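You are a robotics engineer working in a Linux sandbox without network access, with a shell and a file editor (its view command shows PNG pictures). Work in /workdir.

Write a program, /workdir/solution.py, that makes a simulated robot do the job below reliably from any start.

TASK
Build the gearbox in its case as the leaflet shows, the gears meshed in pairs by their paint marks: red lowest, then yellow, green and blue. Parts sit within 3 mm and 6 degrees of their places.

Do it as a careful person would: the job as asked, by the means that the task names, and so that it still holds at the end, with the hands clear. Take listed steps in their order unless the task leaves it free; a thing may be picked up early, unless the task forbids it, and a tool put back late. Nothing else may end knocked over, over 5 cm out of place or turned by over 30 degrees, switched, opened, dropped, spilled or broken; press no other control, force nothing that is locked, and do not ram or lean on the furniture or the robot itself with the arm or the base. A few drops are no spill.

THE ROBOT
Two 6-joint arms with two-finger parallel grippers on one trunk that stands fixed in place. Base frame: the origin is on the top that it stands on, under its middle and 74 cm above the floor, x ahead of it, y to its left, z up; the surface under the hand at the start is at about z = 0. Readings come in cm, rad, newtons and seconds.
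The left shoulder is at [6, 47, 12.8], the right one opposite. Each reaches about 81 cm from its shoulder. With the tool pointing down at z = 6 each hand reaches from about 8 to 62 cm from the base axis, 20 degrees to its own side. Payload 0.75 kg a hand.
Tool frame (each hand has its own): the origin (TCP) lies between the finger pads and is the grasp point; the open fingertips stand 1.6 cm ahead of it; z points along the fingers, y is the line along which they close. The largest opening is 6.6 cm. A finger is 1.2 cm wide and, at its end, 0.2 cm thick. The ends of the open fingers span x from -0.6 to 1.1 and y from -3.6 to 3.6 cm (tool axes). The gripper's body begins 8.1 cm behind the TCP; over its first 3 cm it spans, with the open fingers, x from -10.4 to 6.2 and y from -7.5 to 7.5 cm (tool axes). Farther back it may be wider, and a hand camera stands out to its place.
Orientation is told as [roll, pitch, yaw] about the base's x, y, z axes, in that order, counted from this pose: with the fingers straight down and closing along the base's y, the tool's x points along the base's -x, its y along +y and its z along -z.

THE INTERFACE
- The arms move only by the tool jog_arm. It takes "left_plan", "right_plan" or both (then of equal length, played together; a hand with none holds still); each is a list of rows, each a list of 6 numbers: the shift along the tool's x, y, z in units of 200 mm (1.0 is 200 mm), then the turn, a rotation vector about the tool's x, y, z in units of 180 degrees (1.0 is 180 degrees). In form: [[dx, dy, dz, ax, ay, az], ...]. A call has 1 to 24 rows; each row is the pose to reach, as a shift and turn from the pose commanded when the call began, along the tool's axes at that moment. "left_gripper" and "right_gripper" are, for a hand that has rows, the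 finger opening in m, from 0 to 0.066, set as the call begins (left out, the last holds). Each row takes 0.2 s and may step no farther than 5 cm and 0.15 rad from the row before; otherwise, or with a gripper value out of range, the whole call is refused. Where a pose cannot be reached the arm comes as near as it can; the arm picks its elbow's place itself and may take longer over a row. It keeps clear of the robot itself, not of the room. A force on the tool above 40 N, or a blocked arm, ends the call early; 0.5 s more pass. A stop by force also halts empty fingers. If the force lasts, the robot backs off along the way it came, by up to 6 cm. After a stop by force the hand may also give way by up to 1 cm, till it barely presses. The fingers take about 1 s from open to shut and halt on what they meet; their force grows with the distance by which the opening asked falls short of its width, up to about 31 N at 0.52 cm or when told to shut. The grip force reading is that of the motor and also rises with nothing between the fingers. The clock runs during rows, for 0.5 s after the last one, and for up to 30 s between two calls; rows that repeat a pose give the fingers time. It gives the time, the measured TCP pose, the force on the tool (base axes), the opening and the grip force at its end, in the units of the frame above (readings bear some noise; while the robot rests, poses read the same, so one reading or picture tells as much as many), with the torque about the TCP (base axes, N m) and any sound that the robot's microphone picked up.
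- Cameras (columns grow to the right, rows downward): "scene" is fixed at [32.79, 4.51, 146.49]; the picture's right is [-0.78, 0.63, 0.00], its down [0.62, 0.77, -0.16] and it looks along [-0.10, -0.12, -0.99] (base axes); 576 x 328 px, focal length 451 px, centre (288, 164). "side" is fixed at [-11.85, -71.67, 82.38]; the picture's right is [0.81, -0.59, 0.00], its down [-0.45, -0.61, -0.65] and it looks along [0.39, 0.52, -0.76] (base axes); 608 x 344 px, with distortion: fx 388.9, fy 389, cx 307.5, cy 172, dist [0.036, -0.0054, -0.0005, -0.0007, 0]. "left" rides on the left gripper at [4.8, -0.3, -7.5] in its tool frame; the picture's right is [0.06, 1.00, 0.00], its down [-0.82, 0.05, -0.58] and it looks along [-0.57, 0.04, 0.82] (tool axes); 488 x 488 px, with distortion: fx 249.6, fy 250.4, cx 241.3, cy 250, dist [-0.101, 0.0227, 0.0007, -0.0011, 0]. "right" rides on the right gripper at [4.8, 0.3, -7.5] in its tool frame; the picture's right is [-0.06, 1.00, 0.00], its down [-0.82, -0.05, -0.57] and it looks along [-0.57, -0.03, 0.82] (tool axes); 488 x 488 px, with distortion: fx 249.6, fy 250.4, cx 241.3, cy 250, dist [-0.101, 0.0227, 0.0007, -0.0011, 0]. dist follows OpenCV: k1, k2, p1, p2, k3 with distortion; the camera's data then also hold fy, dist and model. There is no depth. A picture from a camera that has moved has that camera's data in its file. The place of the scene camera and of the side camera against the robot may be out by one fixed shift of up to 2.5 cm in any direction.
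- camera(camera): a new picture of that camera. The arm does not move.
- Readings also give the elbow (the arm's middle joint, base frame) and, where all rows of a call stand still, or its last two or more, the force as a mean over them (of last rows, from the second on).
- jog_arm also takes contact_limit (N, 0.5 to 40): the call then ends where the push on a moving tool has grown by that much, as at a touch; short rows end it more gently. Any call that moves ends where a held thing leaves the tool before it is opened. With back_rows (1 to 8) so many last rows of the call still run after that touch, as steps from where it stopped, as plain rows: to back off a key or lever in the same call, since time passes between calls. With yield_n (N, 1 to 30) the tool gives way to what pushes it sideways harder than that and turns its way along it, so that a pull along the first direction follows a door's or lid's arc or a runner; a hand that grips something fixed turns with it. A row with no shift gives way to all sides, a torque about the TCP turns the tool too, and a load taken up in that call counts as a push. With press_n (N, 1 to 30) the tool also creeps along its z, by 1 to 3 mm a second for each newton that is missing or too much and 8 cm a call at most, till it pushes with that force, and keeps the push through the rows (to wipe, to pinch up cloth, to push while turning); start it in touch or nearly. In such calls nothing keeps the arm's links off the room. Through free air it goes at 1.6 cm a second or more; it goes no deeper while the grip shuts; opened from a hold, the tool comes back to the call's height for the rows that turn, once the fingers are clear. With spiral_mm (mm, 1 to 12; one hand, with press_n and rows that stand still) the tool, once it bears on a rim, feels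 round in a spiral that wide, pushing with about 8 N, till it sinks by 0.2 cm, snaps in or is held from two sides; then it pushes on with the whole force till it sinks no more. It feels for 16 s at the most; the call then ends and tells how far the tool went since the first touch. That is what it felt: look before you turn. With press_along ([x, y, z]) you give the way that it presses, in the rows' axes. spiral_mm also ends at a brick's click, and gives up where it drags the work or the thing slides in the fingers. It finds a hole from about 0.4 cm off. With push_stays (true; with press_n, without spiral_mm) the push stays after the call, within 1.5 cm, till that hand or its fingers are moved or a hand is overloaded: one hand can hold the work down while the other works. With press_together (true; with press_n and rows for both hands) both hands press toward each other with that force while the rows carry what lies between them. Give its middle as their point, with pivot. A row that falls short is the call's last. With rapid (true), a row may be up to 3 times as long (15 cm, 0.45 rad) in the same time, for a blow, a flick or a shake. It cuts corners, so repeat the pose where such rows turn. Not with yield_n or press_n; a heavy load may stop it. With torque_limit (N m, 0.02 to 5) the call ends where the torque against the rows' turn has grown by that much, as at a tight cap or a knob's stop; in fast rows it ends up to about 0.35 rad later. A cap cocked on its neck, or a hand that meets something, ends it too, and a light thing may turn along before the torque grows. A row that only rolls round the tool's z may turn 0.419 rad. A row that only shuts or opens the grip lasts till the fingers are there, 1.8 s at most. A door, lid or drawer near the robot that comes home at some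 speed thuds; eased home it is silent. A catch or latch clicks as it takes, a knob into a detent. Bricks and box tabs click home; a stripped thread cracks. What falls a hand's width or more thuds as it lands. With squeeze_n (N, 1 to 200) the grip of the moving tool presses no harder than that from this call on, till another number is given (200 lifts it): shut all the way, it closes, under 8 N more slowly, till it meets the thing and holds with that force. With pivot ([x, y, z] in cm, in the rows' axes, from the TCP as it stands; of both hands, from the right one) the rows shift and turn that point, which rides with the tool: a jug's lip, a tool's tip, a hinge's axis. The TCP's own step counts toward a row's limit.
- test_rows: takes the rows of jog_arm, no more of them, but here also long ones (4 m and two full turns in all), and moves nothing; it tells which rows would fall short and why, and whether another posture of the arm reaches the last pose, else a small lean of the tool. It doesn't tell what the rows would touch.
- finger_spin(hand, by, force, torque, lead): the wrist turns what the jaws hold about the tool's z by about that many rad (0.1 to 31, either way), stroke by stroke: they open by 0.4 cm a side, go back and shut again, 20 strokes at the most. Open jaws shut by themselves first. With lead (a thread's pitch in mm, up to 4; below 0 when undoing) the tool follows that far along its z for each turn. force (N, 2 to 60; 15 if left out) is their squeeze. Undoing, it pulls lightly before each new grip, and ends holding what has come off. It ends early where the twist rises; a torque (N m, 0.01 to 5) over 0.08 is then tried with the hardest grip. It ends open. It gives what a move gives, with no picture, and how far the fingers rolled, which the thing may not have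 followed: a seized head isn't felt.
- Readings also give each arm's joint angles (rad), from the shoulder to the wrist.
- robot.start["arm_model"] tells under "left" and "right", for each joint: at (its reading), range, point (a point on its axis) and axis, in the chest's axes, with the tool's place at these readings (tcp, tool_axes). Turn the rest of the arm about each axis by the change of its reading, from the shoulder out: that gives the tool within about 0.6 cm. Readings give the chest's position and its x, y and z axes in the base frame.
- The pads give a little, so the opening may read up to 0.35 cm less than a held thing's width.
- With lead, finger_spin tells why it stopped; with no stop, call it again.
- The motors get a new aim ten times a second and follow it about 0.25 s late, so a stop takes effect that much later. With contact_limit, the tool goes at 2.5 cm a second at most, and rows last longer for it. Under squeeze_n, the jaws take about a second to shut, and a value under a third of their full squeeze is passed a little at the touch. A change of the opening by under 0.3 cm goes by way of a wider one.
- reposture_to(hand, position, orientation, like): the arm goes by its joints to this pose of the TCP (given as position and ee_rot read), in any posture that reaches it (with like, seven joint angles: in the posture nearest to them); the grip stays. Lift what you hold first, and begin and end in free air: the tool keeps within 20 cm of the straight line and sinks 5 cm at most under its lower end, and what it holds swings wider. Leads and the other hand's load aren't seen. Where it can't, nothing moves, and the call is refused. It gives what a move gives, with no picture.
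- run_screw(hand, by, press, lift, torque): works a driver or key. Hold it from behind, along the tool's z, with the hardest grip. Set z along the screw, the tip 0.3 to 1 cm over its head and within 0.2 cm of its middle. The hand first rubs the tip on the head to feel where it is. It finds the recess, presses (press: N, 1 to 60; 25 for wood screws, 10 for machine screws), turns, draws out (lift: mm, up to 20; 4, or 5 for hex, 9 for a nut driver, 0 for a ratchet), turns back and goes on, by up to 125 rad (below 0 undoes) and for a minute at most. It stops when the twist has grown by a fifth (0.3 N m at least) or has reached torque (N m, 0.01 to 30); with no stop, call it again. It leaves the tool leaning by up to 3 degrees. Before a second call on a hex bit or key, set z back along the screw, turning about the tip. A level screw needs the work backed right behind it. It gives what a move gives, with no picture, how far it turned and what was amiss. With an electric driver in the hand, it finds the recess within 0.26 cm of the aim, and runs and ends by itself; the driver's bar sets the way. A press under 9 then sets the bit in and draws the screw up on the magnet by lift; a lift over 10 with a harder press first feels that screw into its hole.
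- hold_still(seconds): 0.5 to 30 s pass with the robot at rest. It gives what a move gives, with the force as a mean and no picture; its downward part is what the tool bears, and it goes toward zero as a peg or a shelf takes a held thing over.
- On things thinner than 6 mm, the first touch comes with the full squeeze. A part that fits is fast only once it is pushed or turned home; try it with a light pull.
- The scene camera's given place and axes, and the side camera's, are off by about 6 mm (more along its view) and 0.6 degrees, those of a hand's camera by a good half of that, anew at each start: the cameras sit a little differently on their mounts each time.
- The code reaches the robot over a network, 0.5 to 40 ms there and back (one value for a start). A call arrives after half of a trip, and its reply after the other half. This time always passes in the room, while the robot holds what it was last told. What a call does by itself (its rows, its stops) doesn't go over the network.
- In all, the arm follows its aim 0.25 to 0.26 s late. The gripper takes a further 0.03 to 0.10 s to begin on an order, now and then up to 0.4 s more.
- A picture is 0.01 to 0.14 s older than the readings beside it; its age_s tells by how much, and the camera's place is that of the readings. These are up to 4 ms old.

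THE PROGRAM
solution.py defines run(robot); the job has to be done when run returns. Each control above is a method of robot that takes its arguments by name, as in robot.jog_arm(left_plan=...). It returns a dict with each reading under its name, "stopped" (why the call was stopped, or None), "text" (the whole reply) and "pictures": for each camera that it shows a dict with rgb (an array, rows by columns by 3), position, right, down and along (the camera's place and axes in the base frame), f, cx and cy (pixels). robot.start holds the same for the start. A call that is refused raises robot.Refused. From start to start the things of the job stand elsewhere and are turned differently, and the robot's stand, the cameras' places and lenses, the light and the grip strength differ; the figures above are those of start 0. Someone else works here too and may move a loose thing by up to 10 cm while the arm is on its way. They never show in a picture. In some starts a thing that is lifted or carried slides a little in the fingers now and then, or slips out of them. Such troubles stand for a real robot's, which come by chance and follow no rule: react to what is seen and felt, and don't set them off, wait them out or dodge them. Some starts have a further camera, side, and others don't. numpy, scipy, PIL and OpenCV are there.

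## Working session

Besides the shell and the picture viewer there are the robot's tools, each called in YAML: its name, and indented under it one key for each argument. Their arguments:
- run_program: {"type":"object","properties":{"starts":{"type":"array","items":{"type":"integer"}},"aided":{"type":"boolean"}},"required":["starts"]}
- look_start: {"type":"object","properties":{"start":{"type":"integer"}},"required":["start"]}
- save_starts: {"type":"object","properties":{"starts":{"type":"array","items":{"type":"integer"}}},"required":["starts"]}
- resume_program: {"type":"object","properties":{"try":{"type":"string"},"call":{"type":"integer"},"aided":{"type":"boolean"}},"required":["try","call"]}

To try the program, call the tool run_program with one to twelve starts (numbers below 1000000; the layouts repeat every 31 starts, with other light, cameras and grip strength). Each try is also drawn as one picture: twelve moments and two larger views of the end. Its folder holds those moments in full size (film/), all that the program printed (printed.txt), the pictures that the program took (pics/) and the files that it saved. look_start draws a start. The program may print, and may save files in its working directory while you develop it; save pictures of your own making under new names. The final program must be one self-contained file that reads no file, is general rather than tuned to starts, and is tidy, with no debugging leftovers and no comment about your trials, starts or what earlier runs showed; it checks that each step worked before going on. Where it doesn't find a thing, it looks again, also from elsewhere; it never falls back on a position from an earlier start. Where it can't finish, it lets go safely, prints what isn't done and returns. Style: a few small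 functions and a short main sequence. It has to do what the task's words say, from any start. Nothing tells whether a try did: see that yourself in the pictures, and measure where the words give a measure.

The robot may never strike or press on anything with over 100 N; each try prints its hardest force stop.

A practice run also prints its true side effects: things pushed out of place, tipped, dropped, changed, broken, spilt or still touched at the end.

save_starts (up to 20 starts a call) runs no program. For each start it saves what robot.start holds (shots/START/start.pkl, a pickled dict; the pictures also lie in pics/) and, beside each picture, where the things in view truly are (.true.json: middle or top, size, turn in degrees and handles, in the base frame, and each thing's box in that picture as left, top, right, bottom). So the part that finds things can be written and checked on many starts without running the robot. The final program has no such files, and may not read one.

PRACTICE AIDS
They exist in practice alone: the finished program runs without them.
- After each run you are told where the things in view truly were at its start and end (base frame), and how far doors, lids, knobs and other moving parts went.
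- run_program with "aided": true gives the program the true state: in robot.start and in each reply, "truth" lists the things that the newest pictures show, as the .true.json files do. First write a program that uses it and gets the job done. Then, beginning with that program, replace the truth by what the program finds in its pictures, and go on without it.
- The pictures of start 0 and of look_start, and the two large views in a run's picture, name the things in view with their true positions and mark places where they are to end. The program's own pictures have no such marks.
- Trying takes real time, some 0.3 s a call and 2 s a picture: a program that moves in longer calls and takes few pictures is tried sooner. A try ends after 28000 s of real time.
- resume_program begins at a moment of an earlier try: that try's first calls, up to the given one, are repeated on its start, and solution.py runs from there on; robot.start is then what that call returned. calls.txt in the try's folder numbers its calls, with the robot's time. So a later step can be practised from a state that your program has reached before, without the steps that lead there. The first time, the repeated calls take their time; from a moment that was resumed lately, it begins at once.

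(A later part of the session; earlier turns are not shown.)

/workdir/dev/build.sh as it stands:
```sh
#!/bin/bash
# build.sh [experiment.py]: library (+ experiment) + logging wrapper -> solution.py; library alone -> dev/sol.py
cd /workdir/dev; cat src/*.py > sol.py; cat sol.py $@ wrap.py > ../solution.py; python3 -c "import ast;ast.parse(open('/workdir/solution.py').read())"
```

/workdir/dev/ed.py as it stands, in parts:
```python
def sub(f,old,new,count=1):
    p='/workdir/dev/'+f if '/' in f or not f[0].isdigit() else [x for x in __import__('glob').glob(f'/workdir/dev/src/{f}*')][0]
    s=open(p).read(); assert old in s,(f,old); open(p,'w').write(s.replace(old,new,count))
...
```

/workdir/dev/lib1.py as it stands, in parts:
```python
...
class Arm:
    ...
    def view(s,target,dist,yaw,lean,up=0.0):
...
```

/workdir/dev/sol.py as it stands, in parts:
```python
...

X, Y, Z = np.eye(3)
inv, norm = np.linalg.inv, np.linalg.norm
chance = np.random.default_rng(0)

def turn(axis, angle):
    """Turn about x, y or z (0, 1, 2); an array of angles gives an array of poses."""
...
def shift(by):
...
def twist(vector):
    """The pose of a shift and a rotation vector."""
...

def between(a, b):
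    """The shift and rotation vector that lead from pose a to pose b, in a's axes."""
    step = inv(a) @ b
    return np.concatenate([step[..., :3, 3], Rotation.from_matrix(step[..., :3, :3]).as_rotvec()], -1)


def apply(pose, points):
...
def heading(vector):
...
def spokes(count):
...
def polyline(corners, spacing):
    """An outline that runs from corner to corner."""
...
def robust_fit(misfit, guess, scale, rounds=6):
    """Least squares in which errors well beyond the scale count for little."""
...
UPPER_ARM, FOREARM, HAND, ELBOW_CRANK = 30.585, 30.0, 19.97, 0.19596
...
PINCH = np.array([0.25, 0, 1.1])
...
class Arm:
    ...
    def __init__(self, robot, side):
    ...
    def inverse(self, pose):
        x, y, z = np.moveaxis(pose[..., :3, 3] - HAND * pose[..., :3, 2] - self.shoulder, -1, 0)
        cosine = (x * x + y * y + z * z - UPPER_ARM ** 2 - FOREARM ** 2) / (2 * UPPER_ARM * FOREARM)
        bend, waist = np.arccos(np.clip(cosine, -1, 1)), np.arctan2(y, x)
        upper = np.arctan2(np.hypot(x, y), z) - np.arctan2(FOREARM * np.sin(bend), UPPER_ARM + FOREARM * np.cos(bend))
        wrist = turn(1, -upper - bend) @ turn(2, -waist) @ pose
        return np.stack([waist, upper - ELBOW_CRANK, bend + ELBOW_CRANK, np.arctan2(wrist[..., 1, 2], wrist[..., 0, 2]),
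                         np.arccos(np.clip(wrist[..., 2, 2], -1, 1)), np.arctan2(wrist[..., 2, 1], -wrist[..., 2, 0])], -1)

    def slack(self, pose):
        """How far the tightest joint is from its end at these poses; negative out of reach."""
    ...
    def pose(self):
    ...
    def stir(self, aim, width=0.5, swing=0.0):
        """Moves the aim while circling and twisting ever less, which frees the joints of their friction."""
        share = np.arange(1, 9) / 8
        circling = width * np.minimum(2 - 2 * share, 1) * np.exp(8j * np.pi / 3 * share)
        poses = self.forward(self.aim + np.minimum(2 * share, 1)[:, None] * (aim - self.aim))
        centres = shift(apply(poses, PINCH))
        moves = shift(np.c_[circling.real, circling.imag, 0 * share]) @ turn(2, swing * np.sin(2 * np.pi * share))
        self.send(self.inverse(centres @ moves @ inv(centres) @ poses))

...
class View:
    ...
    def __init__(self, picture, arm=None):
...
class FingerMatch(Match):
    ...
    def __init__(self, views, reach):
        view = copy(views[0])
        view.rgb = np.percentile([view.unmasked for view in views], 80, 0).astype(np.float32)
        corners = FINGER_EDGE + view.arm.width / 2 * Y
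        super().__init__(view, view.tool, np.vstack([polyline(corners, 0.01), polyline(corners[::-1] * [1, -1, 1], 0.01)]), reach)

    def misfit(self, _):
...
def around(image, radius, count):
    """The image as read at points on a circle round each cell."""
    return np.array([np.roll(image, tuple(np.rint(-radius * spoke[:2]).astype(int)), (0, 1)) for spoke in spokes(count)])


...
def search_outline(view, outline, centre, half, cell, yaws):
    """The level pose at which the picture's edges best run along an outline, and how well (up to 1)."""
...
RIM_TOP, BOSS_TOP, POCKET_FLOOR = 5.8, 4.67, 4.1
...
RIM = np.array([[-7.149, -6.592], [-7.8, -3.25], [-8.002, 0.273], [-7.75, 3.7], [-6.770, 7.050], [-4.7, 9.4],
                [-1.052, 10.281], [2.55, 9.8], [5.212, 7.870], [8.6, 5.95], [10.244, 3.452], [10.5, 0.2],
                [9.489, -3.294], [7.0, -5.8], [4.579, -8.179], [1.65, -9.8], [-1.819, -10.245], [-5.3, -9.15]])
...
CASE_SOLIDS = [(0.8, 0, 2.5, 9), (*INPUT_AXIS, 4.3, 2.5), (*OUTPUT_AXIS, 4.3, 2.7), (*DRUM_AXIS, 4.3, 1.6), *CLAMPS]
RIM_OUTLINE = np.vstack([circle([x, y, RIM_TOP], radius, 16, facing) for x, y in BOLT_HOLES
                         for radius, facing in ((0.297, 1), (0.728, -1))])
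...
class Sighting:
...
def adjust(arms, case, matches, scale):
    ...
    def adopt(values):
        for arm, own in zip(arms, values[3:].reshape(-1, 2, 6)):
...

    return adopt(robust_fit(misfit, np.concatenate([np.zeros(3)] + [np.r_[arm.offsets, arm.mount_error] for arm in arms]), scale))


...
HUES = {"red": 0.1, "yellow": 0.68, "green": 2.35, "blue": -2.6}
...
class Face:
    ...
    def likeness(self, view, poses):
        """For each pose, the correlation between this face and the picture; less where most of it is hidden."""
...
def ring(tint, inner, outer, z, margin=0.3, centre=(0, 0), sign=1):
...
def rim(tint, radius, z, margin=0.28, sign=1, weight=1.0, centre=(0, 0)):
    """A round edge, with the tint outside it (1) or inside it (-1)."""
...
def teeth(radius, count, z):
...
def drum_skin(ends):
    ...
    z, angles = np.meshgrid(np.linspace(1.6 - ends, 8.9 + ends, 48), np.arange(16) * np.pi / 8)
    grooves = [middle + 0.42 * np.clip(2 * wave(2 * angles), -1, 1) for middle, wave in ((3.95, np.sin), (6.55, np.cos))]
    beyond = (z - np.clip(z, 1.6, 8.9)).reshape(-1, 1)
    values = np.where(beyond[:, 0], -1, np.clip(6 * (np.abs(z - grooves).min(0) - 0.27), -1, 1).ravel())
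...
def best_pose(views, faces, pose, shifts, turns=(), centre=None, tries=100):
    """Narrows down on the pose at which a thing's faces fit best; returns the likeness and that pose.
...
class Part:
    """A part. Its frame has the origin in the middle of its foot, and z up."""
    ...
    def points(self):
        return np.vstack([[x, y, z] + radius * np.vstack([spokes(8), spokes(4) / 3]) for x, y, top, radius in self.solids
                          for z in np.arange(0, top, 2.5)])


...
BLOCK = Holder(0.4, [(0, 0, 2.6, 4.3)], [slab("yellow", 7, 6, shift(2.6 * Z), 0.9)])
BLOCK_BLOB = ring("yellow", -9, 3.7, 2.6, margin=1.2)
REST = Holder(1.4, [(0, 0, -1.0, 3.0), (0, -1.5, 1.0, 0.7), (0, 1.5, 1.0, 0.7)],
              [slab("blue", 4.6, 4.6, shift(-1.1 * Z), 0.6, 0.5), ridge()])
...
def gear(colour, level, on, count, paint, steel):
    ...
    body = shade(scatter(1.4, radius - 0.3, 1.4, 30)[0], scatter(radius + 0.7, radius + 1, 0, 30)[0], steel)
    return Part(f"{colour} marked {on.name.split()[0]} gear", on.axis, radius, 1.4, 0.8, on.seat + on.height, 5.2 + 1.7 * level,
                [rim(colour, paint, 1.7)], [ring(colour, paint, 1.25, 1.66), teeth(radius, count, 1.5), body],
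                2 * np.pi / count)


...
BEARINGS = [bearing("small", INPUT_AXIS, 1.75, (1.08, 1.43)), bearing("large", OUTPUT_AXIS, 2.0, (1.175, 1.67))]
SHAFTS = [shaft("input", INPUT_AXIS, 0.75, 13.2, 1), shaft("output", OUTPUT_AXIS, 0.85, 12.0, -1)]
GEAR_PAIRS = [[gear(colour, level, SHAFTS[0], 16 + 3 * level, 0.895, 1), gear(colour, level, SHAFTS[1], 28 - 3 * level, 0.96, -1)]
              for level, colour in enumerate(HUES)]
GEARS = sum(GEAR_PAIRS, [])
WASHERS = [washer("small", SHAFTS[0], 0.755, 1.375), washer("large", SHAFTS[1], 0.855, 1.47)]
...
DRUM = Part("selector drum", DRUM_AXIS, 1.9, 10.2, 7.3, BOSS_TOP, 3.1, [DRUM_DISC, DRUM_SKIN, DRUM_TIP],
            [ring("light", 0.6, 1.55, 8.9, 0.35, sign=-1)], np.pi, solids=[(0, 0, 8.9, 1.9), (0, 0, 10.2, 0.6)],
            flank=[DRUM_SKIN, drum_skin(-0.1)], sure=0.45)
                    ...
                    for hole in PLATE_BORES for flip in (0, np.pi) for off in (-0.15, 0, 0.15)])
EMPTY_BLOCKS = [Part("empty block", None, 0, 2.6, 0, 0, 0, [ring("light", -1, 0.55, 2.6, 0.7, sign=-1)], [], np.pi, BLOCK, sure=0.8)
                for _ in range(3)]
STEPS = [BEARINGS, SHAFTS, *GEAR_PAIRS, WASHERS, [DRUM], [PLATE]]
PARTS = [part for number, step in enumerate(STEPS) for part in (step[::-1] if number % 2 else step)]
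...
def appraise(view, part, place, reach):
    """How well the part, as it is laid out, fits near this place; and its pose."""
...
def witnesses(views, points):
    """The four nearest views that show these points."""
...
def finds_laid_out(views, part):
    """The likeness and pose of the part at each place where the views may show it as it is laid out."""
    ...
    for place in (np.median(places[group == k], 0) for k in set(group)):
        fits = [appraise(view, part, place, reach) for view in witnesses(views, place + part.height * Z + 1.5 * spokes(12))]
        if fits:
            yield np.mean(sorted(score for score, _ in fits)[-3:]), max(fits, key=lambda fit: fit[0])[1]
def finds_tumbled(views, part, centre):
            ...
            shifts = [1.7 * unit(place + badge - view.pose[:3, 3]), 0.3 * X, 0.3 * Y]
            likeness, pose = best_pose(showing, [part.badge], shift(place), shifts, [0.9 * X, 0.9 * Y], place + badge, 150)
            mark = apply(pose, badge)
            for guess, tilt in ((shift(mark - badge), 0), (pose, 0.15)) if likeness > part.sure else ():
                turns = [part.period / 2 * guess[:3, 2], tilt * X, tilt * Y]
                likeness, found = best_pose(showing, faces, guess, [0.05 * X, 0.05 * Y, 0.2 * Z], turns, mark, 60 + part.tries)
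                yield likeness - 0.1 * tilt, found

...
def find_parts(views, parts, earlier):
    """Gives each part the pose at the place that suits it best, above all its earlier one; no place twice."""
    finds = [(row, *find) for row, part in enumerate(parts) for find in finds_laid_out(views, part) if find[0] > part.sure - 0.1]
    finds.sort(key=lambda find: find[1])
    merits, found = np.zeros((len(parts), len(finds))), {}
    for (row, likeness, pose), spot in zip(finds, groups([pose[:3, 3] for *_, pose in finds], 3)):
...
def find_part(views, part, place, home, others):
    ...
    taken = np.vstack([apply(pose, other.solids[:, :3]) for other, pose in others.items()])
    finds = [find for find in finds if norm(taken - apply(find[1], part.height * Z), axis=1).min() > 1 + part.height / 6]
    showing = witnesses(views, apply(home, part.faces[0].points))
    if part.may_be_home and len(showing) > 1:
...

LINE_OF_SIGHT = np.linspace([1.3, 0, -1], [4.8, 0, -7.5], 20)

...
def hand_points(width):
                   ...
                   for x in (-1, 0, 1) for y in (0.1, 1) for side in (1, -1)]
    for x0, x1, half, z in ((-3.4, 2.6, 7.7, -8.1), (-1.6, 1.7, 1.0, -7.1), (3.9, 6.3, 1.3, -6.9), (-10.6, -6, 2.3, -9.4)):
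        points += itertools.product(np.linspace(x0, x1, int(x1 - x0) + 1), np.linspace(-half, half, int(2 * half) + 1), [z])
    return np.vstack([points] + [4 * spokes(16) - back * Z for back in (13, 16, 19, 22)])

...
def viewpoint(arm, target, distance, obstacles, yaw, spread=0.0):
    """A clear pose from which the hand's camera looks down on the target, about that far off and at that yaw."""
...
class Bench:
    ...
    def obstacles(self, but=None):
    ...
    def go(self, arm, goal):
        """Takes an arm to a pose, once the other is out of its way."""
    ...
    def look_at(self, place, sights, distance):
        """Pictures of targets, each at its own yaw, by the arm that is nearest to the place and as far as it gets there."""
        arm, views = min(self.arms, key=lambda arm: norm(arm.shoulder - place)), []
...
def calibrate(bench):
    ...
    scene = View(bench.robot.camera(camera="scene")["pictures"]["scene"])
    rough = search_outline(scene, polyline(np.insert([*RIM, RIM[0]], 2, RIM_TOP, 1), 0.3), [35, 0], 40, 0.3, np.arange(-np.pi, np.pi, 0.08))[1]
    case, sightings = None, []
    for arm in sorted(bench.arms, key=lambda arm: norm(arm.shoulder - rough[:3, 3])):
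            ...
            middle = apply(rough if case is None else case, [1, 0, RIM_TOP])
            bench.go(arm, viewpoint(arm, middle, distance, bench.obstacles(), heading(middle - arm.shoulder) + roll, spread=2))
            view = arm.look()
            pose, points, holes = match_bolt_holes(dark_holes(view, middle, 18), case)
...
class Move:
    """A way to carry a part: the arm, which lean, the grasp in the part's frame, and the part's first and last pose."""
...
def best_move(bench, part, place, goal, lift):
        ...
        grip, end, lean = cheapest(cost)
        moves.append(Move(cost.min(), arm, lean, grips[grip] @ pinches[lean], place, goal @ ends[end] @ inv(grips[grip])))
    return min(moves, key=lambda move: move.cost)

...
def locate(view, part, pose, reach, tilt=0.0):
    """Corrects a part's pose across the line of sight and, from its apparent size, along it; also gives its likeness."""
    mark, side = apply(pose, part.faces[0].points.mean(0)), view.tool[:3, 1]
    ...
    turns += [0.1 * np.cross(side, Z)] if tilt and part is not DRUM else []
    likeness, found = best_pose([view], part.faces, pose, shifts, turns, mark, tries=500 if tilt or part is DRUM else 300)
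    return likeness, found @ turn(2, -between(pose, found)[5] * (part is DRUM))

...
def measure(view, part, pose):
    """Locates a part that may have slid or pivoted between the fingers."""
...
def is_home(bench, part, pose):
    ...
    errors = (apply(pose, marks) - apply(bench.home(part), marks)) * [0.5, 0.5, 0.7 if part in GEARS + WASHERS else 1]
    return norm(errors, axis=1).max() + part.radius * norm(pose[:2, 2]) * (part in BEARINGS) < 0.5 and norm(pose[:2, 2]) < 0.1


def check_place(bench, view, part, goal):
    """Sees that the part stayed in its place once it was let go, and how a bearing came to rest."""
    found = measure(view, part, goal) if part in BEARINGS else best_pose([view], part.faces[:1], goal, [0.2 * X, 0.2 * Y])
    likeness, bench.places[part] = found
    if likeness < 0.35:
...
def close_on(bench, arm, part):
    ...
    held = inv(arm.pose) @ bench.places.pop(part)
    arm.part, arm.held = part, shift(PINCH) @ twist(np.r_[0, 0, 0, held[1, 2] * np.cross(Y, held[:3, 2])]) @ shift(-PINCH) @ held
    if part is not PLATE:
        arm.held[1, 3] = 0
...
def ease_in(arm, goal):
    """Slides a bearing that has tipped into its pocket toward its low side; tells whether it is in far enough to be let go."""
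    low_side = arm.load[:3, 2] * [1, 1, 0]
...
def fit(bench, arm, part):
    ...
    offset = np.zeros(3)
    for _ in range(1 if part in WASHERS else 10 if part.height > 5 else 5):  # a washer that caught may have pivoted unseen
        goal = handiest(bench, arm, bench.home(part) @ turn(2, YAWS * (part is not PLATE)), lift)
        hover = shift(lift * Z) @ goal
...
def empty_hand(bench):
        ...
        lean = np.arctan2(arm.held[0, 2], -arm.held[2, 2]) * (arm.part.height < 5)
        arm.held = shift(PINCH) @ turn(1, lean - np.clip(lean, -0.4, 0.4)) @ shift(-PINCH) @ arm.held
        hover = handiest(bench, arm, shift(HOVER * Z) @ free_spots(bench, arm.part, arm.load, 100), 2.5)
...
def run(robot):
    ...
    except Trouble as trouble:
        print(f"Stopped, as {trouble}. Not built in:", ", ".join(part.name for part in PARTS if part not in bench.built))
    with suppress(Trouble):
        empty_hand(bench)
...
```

```bash
cd /workdir/dev; cat ed.py; cat > /tmp/e1.py <<'E'
import sys; sys.path.insert(0, '/workdir/dev')
from ed import *
sub('20', '''        return np.stack([waist, upper - ELBOW_CRANK, bend + ELBOW_CRANK, np.arctan2(wrist[..., 1, 2], wrist[..., 0, 2]),
                         np.arccos(np.clip(wrist[..., 2, 2], -1, 1)), np.arctan2(wrist[..., 2, 1], -wrist[..., 2, 0])], -1)
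''', '''        return np.stack([waist, upper - ELBOW_CRANK, bend + ELBOW_CRANK,
                         np.arctan2(wrist[..., 1, 2], wrist[..., 0, 2]), np.arccos(np.clip(wrist[..., 2, 2], -1, 1)),
                         np.arctan2(wrist[..., 2, 1], -wrist[..., 2, 0])], -1)
''')
sub('30', '''        super().__init__(view, view.tool, np.vstack([polyline(corners, 0.01), polyline(corners[::-1] * [1, -1, 1], 0.01)]), reach)
''', '''        outline = np.vstack([polyline(corners, 0.01), polyline(corners[::-1] * [1, -1, 1], 0.01)])
        super().__init__(view, view.tool, outline, reach)
''')
sub('30', '''    return np.array([np.roll(image, tuple(np.rint(-radius * spoke[:2]).astype(int)), (0, 1)) for spoke in spokes(count)])
''', '''    steps = np.rint(-radius * spokes(count)[:, :2]).astype(int)
    return np.array([np.roll(image, tuple(step), (0, 1)) for step in steps])
''')
sub('40', '''    return adopt(robust_fit(misfit, np.concatenate([np.zeros(3)] + [np.r_[arm.offsets, arm.mount_error] for arm in arms]), scale))
''', '''    guess = np.concatenate([np.zeros(3)] + [np.r_[arm.offsets, arm.mount_error] for arm in arms])
    return adopt(robust_fit(misfit, guess, scale))
''')
sub('45', '''    grooves = [middle + 0.42 * np.clip(2 * wave(2 * angles), -1, 1) for middle, wave in ((3.95, np.sin), (6.55, np.cos))]
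''', '''    grooves = [level + 0.42 * np.clip(2 * wave(2 * angles), -1, 1) for level, wave in ((3.95, np.sin), (6.55, np.cos))]
''')
sub('50', '''        return np.vstack([[x, y, z] + radius * np.vstack([spokes(8), spokes(4) / 3]) for x, y, top, radius in self.solids
                          for z in np.arange(0, top, 2.5)])
''', '''        return np.vstack([[x, y, z] + radius * np.vstack([spokes(8), spokes(4) / 3])
                          for x, y, top, radius in self.solids for z in np.arange(0, top, 2.5)])
''')
sub('50', '''    return Part(f"{colour} marked {on.name.split()[0]} gear", on.axis, radius, 1.4, 0.8, on.seat + on.height, 5.2 + 1.7 * level,
                [rim(colour, paint, 1.7)], [ring(colour, paint, 1.25, 1.66), teeth(radius, count, 1.5), body],
                2 * np.pi / count)
''', '''    traits = [ring(colour, paint, 1.25, 1.66), teeth(radius, count, 1.5), body]
    return Part(f"{colour} marked {on.name.split()[0]} gear", on.axis, radius, 1.4, 0.8, on.seat + on.height,
                5.2 + 1.7 * level, [rim(colour, paint, 1.7)], traits, 2 * np.pi / count)
''')
sub('50', '''GEAR_PAIRS = [[gear(colour, level, SHAFTS[0], 16 + 3 * level, 0.895, 1), gear(colour, level, SHAFTS[1], 28 - 3 * level, 0.96, -1)]
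              for level, colour in enumerate(HUES)]
''', '''GEAR_PAIRS = [[gear(colour, level, SHAFTS[0], 16 + 3 * level, 0.895, 1),
               gear(colour, level, SHAFTS[1], 28 - 3 * level, 0.96, -1)] for level, colour in enumerate(HUES)]
''')
sub('50', '''EMPTY_BLOCKS = [Part("empty block", None, 0, 2.6, 0, 0, 0, [ring("light", -1, 0.55, 2.6, 0.7, sign=-1)], [], np.pi, BLOCK, sure=0.8)
                for _ in range(3)]
''', '''EMPTY_BLOCKS = [Part("empty block", None, 0, 2.6, 0, 0, 0, [BLOCK_HOLE], [], np.pi, BLOCK, sure=0.8) for _ in range(3)]
''')
sub('50', '''BLOCK_BLOB = ring("yellow", -9, 3.7, 2.6, margin=1.2)
''', '''BLOCK_BLOB, BLOCK_HOLE = ring("yellow", -9, 3.7, 2.6, margin=1.2), ring("light", -1, 0.55, 2.6, margin=0.7, sign=-1)
''')
sub('50', '''        fits = [appraise(view, part, place, reach) for view in witnesses(views, place + part.height * Z + 1.5 * spokes(12))]
''', '''        showing = witnesses(views, place + part.height * Z + 1.5 * spokes(12))
        fits = [appraise(view, part, place, reach) for view in showing]
''')
sub('50', '''            likeness, pose = best_pose(showing, [part.badge], shift(place), shifts, [0.9 * X, 0.9 * Y], place + badge, 150)
''', '''            likeness, pose = best_pose(showing, [part.badge], shift(place), shifts, 0.9 * LEVEL, place + badge, 150)
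''')
sub('50', '''                likeness, found = best_pose(showing, faces, guess, [0.05 * X, 0.05 * Y, 0.2 * Z], turns, mark, 60 + part.tries)
''', '''                likeness, found = best_pose(showing, faces, guess, [*LEVEL / 20, 0.2 * Z], turns, mark, 60 + part.tries)
''')
sub('10', '''X, Y, Z = np.eye(3)
''', '''X, Y, Z = np.eye(3)
LEVEL = np.array([X, Y])
''')
sub('50', '''    finds = [(row, *find) for row, part in enumerate(parts) for find in finds_laid_out(views, part) if find[0] > part.sure - 0.1]
''', '''    finds = [(row, *find) for row, part in enumerate(parts)
             for find in finds_laid_out(views, part) if find[0] > part.sure - 0.1]
''')
sub('50', '''    finds = [find for find in finds if norm(taken - apply(find[1], part.height * Z), axis=1).min() > 1 + part.height / 6]
''', '''    finds = [(likeness, pose) for likeness, pose in finds
             if norm(taken - apply(pose, part.height * Z), axis=1).min() > 1 + part.height / 6]
''')
sub('60', '''    for x0, x1, half, z in ((-3.4, 2.6, 7.7, -8.1), (-1.6, 1.7, 1.0, -7.1), (3.9, 6.3, 1.3, -6.9), (-10.6, -6, 2.3, -9.4)):
        points += itertools.product(np.linspace(x0, x1, int(x1 - x0) + 1), np.linspace(-half, half, int(2 * half) + 1), [z])
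''', '''    for x0, x1, y, z in HAND_FRONTS:
        points += itertools.product(np.linspace(x0, x1, int(x1 - x0) + 1), np.linspace(-y, y, int(2 * y) + 1), [z])
''')
sub('60', '''LINE_OF_SIGHT = ''', '''HAND_FRONTS = ((-3.4, 2.6, 7.7, -8.1), (-1.6, 1.7, 1.0, -7.1), (3.9, 6.3, 1.3, -6.9), (-10.6, -6, 2.3, -9.4))
LINE_OF_SIGHT = ''')
sub('70', '''"""Pictures of targets, each at its own yaw, by the arm that is nearest to the place and as far as it gets there."""''',
    '''"""Pictures of targets, each at its own yaw, by the arm nearest to the place and as far as it gets there."""''')
sub('70', '''    rough = search_outline(scene, polyline(np.insert([*RIM, RIM[0]], 2, RIM_TOP, 1), 0.3), [35, 0], 40, 0.3, np.arange(-np.pi, np.pi, 0.08))[1]
''', '''    _, rough = search_outline(scene, WALL_OUTLINE, [35, 0], 40, 0.3, np.arange(-np.pi, np.pi, 0.08))
''')
sub('40', '''RIM_OUTLINE = ''', '''WALL_OUTLINE = polyline(np.insert([*RIM, RIM[0]], 2, RIM_TOP, 1), 0.3)
RIM_OUTLINE = ''')
sub('70', '''            bench.go(arm, viewpoint(arm, middle, distance, bench.obstacles(), heading(middle - arm.shoulder) + roll, spread=2))
''', '''            yaw = heading(middle - arm.shoulder) + roll
            bench.go(arm, viewpoint(arm, middle, distance, bench.obstacles(), yaw, spread=2))
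''')
sub('70', '''        moves.append(Move(cost.min(), arm, lean, grips[grip] @ pinches[lean], place, goal @ ends[end] @ inv(grips[grip])))
''', '''        turned_goal = goal @ ends[end] @ inv(grips[grip])
        moves.append(Move(cost.min(), arm, lean, grips[grip] @ pinches[lean], place, turned_goal))
''')
sub('80', '''"""Corrects a part's pose across the line of sight and, from its apparent size, along it; also gives its likeness."""''',
    '''"""A part's likeness and its pose, corrected across the line of sight and, by its apparent size, along it."""''')
sub('80', '''    likeness, found = best_pose([view], part.faces, pose, shifts, turns, mark, tries=500 if tilt or part is DRUM else 300)
''', '''    likeness, found = best_pose([view], part.faces, pose, shifts, turns, mark, 500 if tilt or part is DRUM else 300)
''')
sub('80', '''    return norm(errors, axis=1).max() + part.radius * norm(pose[:2, 2]) * (part in BEARINGS) < 0.5 and norm(pose[:2, 2]) < 0.1
''', '''    tilt = norm(pose[:2, 2])
    return norm(errors, axis=1).max() + part.radius * tilt * (part in BEARINGS) < 0.5 and tilt < 0.1
''')
sub('80', '''    found = measure(view, part, goal) if part in BEARINGS else best_pose([view], part.faces[:1], goal, [0.2 * X, 0.2 * Y])
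''', '''    found = measure(view, part, goal) if part in BEARINGS else best_pose([view], part.faces[:1], goal, 0.2 * LEVEL)
''')
sub('80', '''"""Slides a bearing that has tipped into its pocket toward its low side; tells whether it is in far enough to be let go."""''',
    '''"""Slides a bearing that has tipped into its pocket toward its low side; tells whether it may now be let go."""''')
sub('80', '''    for _ in range(1 if part in WASHERS else 10 if part.height > 5 else 5):  # a washer that caught may have pivoted unseen
''', '''    attempts = 1 if part in WASHERS else 10 if part.height > 5 else 5  # a washer that catches may pivot unseen
    for _ in range(attempts):
''')
sub('80', '''        print(f"Stopped, as {trouble}. Not built in:", ", ".join(part.name for part in PARTS if part not in bench.built))
''', '''        missing = ", ".join(part.name for part in PARTS if part not in bench.built)
        print(f"Stopped, as {trouble}. Not built in: {missing}.")
''')
E
python3 /tmp/e1.py; grep -n "\* X, [0-9.a-z]* \* Y\]" src/*.py
```

```text
def sub(f,old,new,count=1):
    p='/workdir/dev/'+f if '/' in f or not f[0].isdigit() else [x for x in __import__('glob').glob(f'/workdir/dev/src/{f}*')][0]
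    s=open(p).read(); assert old in s,(f,old); open(p,'w').write(s.replace(old,new,count))
def span(f,a,b,new):
    p='/workdir/dev/'+f if '/' in f or not f[0].isdigit() else [x for x in __import__('glob').glob(f'/workdir/dev/src/{f}*')][0]
    s=open(p).read(); i=s.index(a); j=s.index(b,i) if b else len(s); open(p,'w').write(s[:i]+new+s[j:])
src/50_parts.py:110:    return best_pose([view], faces, shift(place), [reach * X, reach * Y], [part.period / 2 * Z], tries=part.tries)
src/50_parts.py:141:            shifts = [1.7 * unit(place + badge - view.pose[:3, 3]), 0.3 * X, 0.3 * Y]
src/50_parts.py:145:                turns = [part.period / 2 * guess[:3, 2], tilt * X, tilt * Y]
src/50_parts.py:156:        yield best_pose(showing, part.flank, pose, [3.5 * X, 3.5 * Y], [0.5 * Z, 1.6 * pose[:3, 2]], centre, tries=500)
src/50_parts.py:180:        finds.append(best_pose(showing, part.faces[:1], home, [0.2 * X, 0.2 * Y]))
src/70_bench.py:105:            likeness, end = best_pose([view], [DRUM_DISC], end, [0.4 * X, 0.4 * Y])
src/80_work.py:25:    return best_pose(views[-1:], part.faces, pose, [0.1 * X, 0.1 * Y])
src/80_work.py:68:    likeness, case = best_pose([view], [BOLT_RIMS], bench.case, [0.6 * X, 0.6 * Y])
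```

```bash
cd /workdir/dev; cat > /tmp/e2.py <<'E'
import sys; sys.path.insert(0, '/workdir/dev')
from ed import *
sub('50', '[reach * X, reach * Y]', 'reach * LEVEL')
sub('50', '[3.5 * X, 3.5 * Y]', '3.5 * LEVEL')
sub('50', '[0.2 * X, 0.2 * Y]', '0.2 * LEVEL')
sub('70', '[0.4 * X, 0.4 * Y]', '0.4 * LEVEL')
sub('80', '[0.1 * X, 0.1 * Y]', '0.1 * LEVEL')
sub('80', '[0.6 * X, 0.6 * Y]', '0.6 * LEVEL')
sub('80', '''    arm.part, arm.held = part, shift(PINCH) @ twist(np.r_[0, 0, 0, held[1, 2] * np.cross(Y, held[:3, 2])]) @ shift(-PINCH) @ held
''', '''    arm.part, arm.held = part, about(PINCH, twist(np.r_[0, 0, 0, held[1, 2] * np.cross(Y, held[:3, 2])])) @ held
''')
sub('80', '''shift(PINCH) @ turn(1, lean - np.clip(lean, -0.4, 0.4)) @ shift(-PINCH) @ arm.held''', '''about(PINCH, turn(1, lean - np.clip(lean, -0.4, 0.4))) @ arm.held''')
sub('10', '''def between(a, b):''', '''def about(centre, move):
    """The move as made about that centre."""
    return shift(centre) @ move @ shift(-centre)


def between(a, b):''')
sub('20', '''        centres = shift(apply(poses, PINCH))
''', '')
sub('20', 'centres @ moves @ inv(centres) @ poses', 'about(apply(poses, PINCH), moves) @ poses')
E
python3 /tmp/e2.py; ./build.sh spy.py; python3 final.py; cat dry.py | head -40; cd /tmp/w; time PYTHONPATH=$PYTHONPATH:/workdir/dev python3 /workdir/dev/dry.py 013_start8 2>&1 | tail -5
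```

```text
unused ['run', '__post_init__']
attrs never read set()
1456 lines; longest 120 ; over 120: 0 over 130: 0
[(17, 'search_outline'), (20, 'install'), (20, 'travel'), (21, 'best_pose'), (21, 'pick'), (23, 'best_move'), (27, 'calibrate'), (27, 'fit')] 148
"""Dry run of the handling with ideal arms and perfect sight."""
import sys; sys.path.insert(0,'/workdir')
import fake, pickle, numpy as np, solution as S
for r in sys.argv[1:]:
    n=int(r.split('start')[1]); P,lf=pickle.load(open(f'/tmp/w/found_{r}.pkl','rb')); _,case=pickle.load(open(f'/tmp/w/cal_{r}.pkl','rb'))
    def calibrate(b): S._S['bench']=b; b.case=case; b.fixtures+=[S.wall(case)]
    S.calibrate=calibrate; S.find_leaflet=lambda *a:lf; S.find_parts=lambda v,parts,*a:{p:P[p.name] for p in parts if p.name in P}
    S.best_pose=lambda views,faces,pose,*a,**k:(0.9,pose)
    if not hasattr(S,'sink0'): S.sink0=S.sink
    S.sink=lambda arm,goal,p:(S.sink0(arm,goal,p),arm.line(S.shift(goal-arm.load[:3,3])@arm.pose))
    class F(fake.Fake):
        def jog_arm(s,**kw):
            for k in ('left_gripper','right_gripper'):
                if kw.get(k)==0: kw[k]=S._S['part'].radius/50
            return dict(super().jog_arm(**kw),stopped=None,text='')
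    f=F(n); S.run(f); print(r,round(f.t),S.ROBOT.n,*[l for l in open('out.txt') if l[0] not in '[ ' or 'RELAY' in l][-4:],end='')
    ~~~~~~~~~^^^^^^^
  File "/workdir/dev/dry.py", line 6, in calibrate
    def calibrate(b): S._S['bench']=b; b.case=case; b.fixtures+=[S.wall(case)]
                      ^^^^
AttributeError: module 'solution' has no attribute '_S'
real	0m0.781s
user	0m0.680s
sys	0m0.110s
```

```bash
cd /workdir/dev; ./build.sh spy.py; cd /tmp/w; time PYTHONPATH=$PYTHONPATH:/workdir/dev python3 /workdir/dev/dry.py 013_start8 2>&1 | tail -5; cd /workdir/dev; cat offl.py; cat states.py; cat show.py; cat views.py; cat resume.py; cat x_lost.py
```

```text
013_start8 920 634 [575 831s] plan right lean -0.1 roll 1.3 cost 0.3 RELAY
 The gearbox is built.
import pickle, numpy as np, sol
from sol import *
np.set_printoptions(precision=2,suppress=True,linewidth=200)
class R: pass
def bench_at(run,i):
    d=pickle.load(open('/workdir/dev/states.pkl','rb'))[(run,i)]; r=R(); r.start=d['start']; bench=Bench(r); s=d['state']
    for arm,k in zip(bench.arms,s['arms']): arm.offsets,arm.mount_error,arm.white,arm.sag,arm.aim=k['offsets'],k['mount_error'],k['white'],k['sag'],k['aim']; arm.motors=arm.aim-arm.sag
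    P={p.name:p for p in PARTS+EMPTY_BLOCKS}
    bench.case=s['case']; bench.fixtures+=[wall(s['case']),*columns(s['case'],CASE_SOLIDS),tent(s['leaflet'])]
    bench.places={P[k]:v for k,v in s['places'].items()}; bench.holders={P[k]:v for k,v in s['holders'].items()}; bench.built=[P[k] for k in s['built']]
    return bench
"""states.py RUNPAT: bench states at each part's begin, by clock -> /workdir/dev/states.pkl"""
from views import *
p='/workdir/dev/states.pkl'; D=pickle.load(open(p,'rb')) if os.path.exists(p) else {}
for run in runs(sys.argv[1]+'*'):
    L=log(run); s0=dict(L[0]['r']); s0['pictures']={k:{a:b for a,b in v.items() if a!='rgb'} for k,v in s0['pictures'].items()}; out=[]
    for i,l in enumerate(L):
        if l['call']=='jog_arm': last=l['r']
        if 'begin' in l: D[(run,i)]=dict(clock=last['clock'],left=last['left_position'],right=last['right_position'],start=s0,state=l['state'],part=l['begin']); out.append(''.join(w[0] for w in l['begin'].replace('marked ','').split())+':%d'%i)
    print(run,*out)
pickle.dump(D,open(p,'wb'))
"""show.py RUN:i ... : raw pictures with the finger mask outline and the model's points."""
from common import *; import sol as S, sys
class R: pass
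P={p.name:p for p in S.PARTS}
_L={}
def view_at(run,i):
    if run not in _L: _L.clear(); _L[run]=log(run)
    L=_L[run]; l=L[i]; r=R(); r.start=L[0]['r']; s=l['kw']['camera']; a=S.Arm(r,s)
    a.read([x for x in L[:i] if x['call']!='camera'][-1]['r']); k=l['state']['arms'][s=='right']
    a.offsets,a.mount_error,a.white,a.held=k['offsets'],k['mount_error'],k['white'],k['held']
    v=S.View(l['r']['pictures'][s],a); v.raw=l['r']['pictures'][s]['rgb']; v.state=l['state']; v.part=P.get(l['part']); v.tag=l['tag']; v.i=i
    v.truth={t['name']:t for x in L[:i+1] for t in x['r'].get('truth',[])}
    return v
def draw(v,pts=None,sc=1,box=(44,0,400)):
    im=v.raw.copy(); m=np.isnan(v.rgb[...,0]).astype(np.uint8); im[(cv2.dilate(m,np.ones((3,3)))-m)>0]=(0,255,255)
    x,y,w=box; im=cv2.resize(im[y:y+w,x:x+w],None,fx=sc,fy=sc,interpolation=cv2.INTER_CUBIC)
    if pts is not None:
        for u in (v.project(pts)-[x,y]+.5)*sc-.5: cv2.circle(im,tuple(np.round(u).astype(int).tolist()),1,(0,255,0),-1)
    return im
if __name__=='__main__':
    ims=[];lab=[]
    for a in sys.argv[1:]:
        run,ii=a.split(':')
        for i in ii.split(','):
            v=view_at(run,int(i)); ims.append(draw(v)); lab.append(f'{run} {i} {v.tag}')
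    mont(ims,min(4,len(ims)),labels=lab)
"""collect(runs, pred) -> cached list of views"""
from show import *
import os
def collect(run):
    p=f'/tmp/views_{run}.pkl'
    L=log(run); out=[]
    for i,l in enumerate(L):
        if l['call']=='camera' and l.get('part') and l.get('tag') not in ('survey','case','close',None): 
            v=view_at(run,i); v.run=run; out.append(v)
    return out
def runs(pat): return sorted(os.path.basename(p) for p in glob.glob('/workdir/runs/'+pat) if os.path.exists(p+'/log.pkl'))
def stored(name):
    V=pickle.load(open(f'/tmp/w/{name}.pkl','rb'))
    for v in V: v.part=P[v.part]; v.rgb=v.rgb.astype(np.float32)
    return V


def restore(robot, key=None):
    import pickle
    D = pickle.load(open('/workdir/dev/states.pkl', 'rb'))
    key = key or min(D, key=lambda k: norm(np.r_[D[k]['left'], D[k]['right']] - np.r_[robot.start['left_position'], robot.start['right_position']]) + 0.001 * abs(D[k]['clock'] - robot.start['clock']))
    d, now = D[key], robot.start; print('resuming', key, d['part'])
    robot.start = d['start']; bench = Bench(robot); robot.start = now; s = d['state']
    for arm, k in zip(bench.arms, s['arms']):
        arm.offsets, arm.mount_error, arm.white, arm.sag, arm.aim = k['offsets'], k['mount_error'], k['white'], k['sag'], k['aim']; arm.read(now)
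    P = {p.name: p for p in PARTS + EMPTY_BLOCKS}
    bench.case = s['case']; bench.fixtures += [wall(s['case']), *columns(s['case'], CASE_SOLIDS), tent(s['leaflet'])]; _S.update(leaflet=s['leaflet'], bench=bench)
    bench.places = {P[k]: v for k, v in s['places'].items()}; bench.holders = {P[k]: v for k, v in s['holders'].items()}; bench.built = [P[k] for k in s['built']]
    return bench, P[d['part']]


def run(robot):
    if 'left_position' not in robot.start: robot.start = robot.hold_still(seconds=0.5)
    bench, part = restore(robot, KEY); _S['part'] = part
    bench.busy = min(bench.arms, key=lambda arm: norm((arm.pose - bench.case)[:2, 3]))
    for arm in bench.arms: arm.aim = arm.motors if arm is bench.busy else arm.inverse(post(arm, 0.1, 26, 24)) - arm.offsets + arm.sag
    back_off(bench, part)
    try: install(bench, part)
    except Trouble as t: print(t)
KEY = ('030_start56', 449)
real	0m6.737s
user	0m6.648s
sys	0m0.227s
```

```bash
cd /workdir/dev; python3 final.py; rm -rf /tmp/src_040; cp -r src /tmp/src_040; cp /workdir/solution.py /tmp/solution_040.py; grep -n "ROBOT\|pickle\|truth\|open(" /workdir/solution.py
```

```text
unused ['run', '__post_init__']
attrs never read set()
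1456 lines; longest 120 ; over 120: 0 over 130: 0
[(17, 'search_outline'), (20, 'install'), (20, 'travel'), (21, 'best_pose'), (21, 'pick'), (23, 'best_move'), (27, 'calibrate'), (27, 'fit')] 148
```

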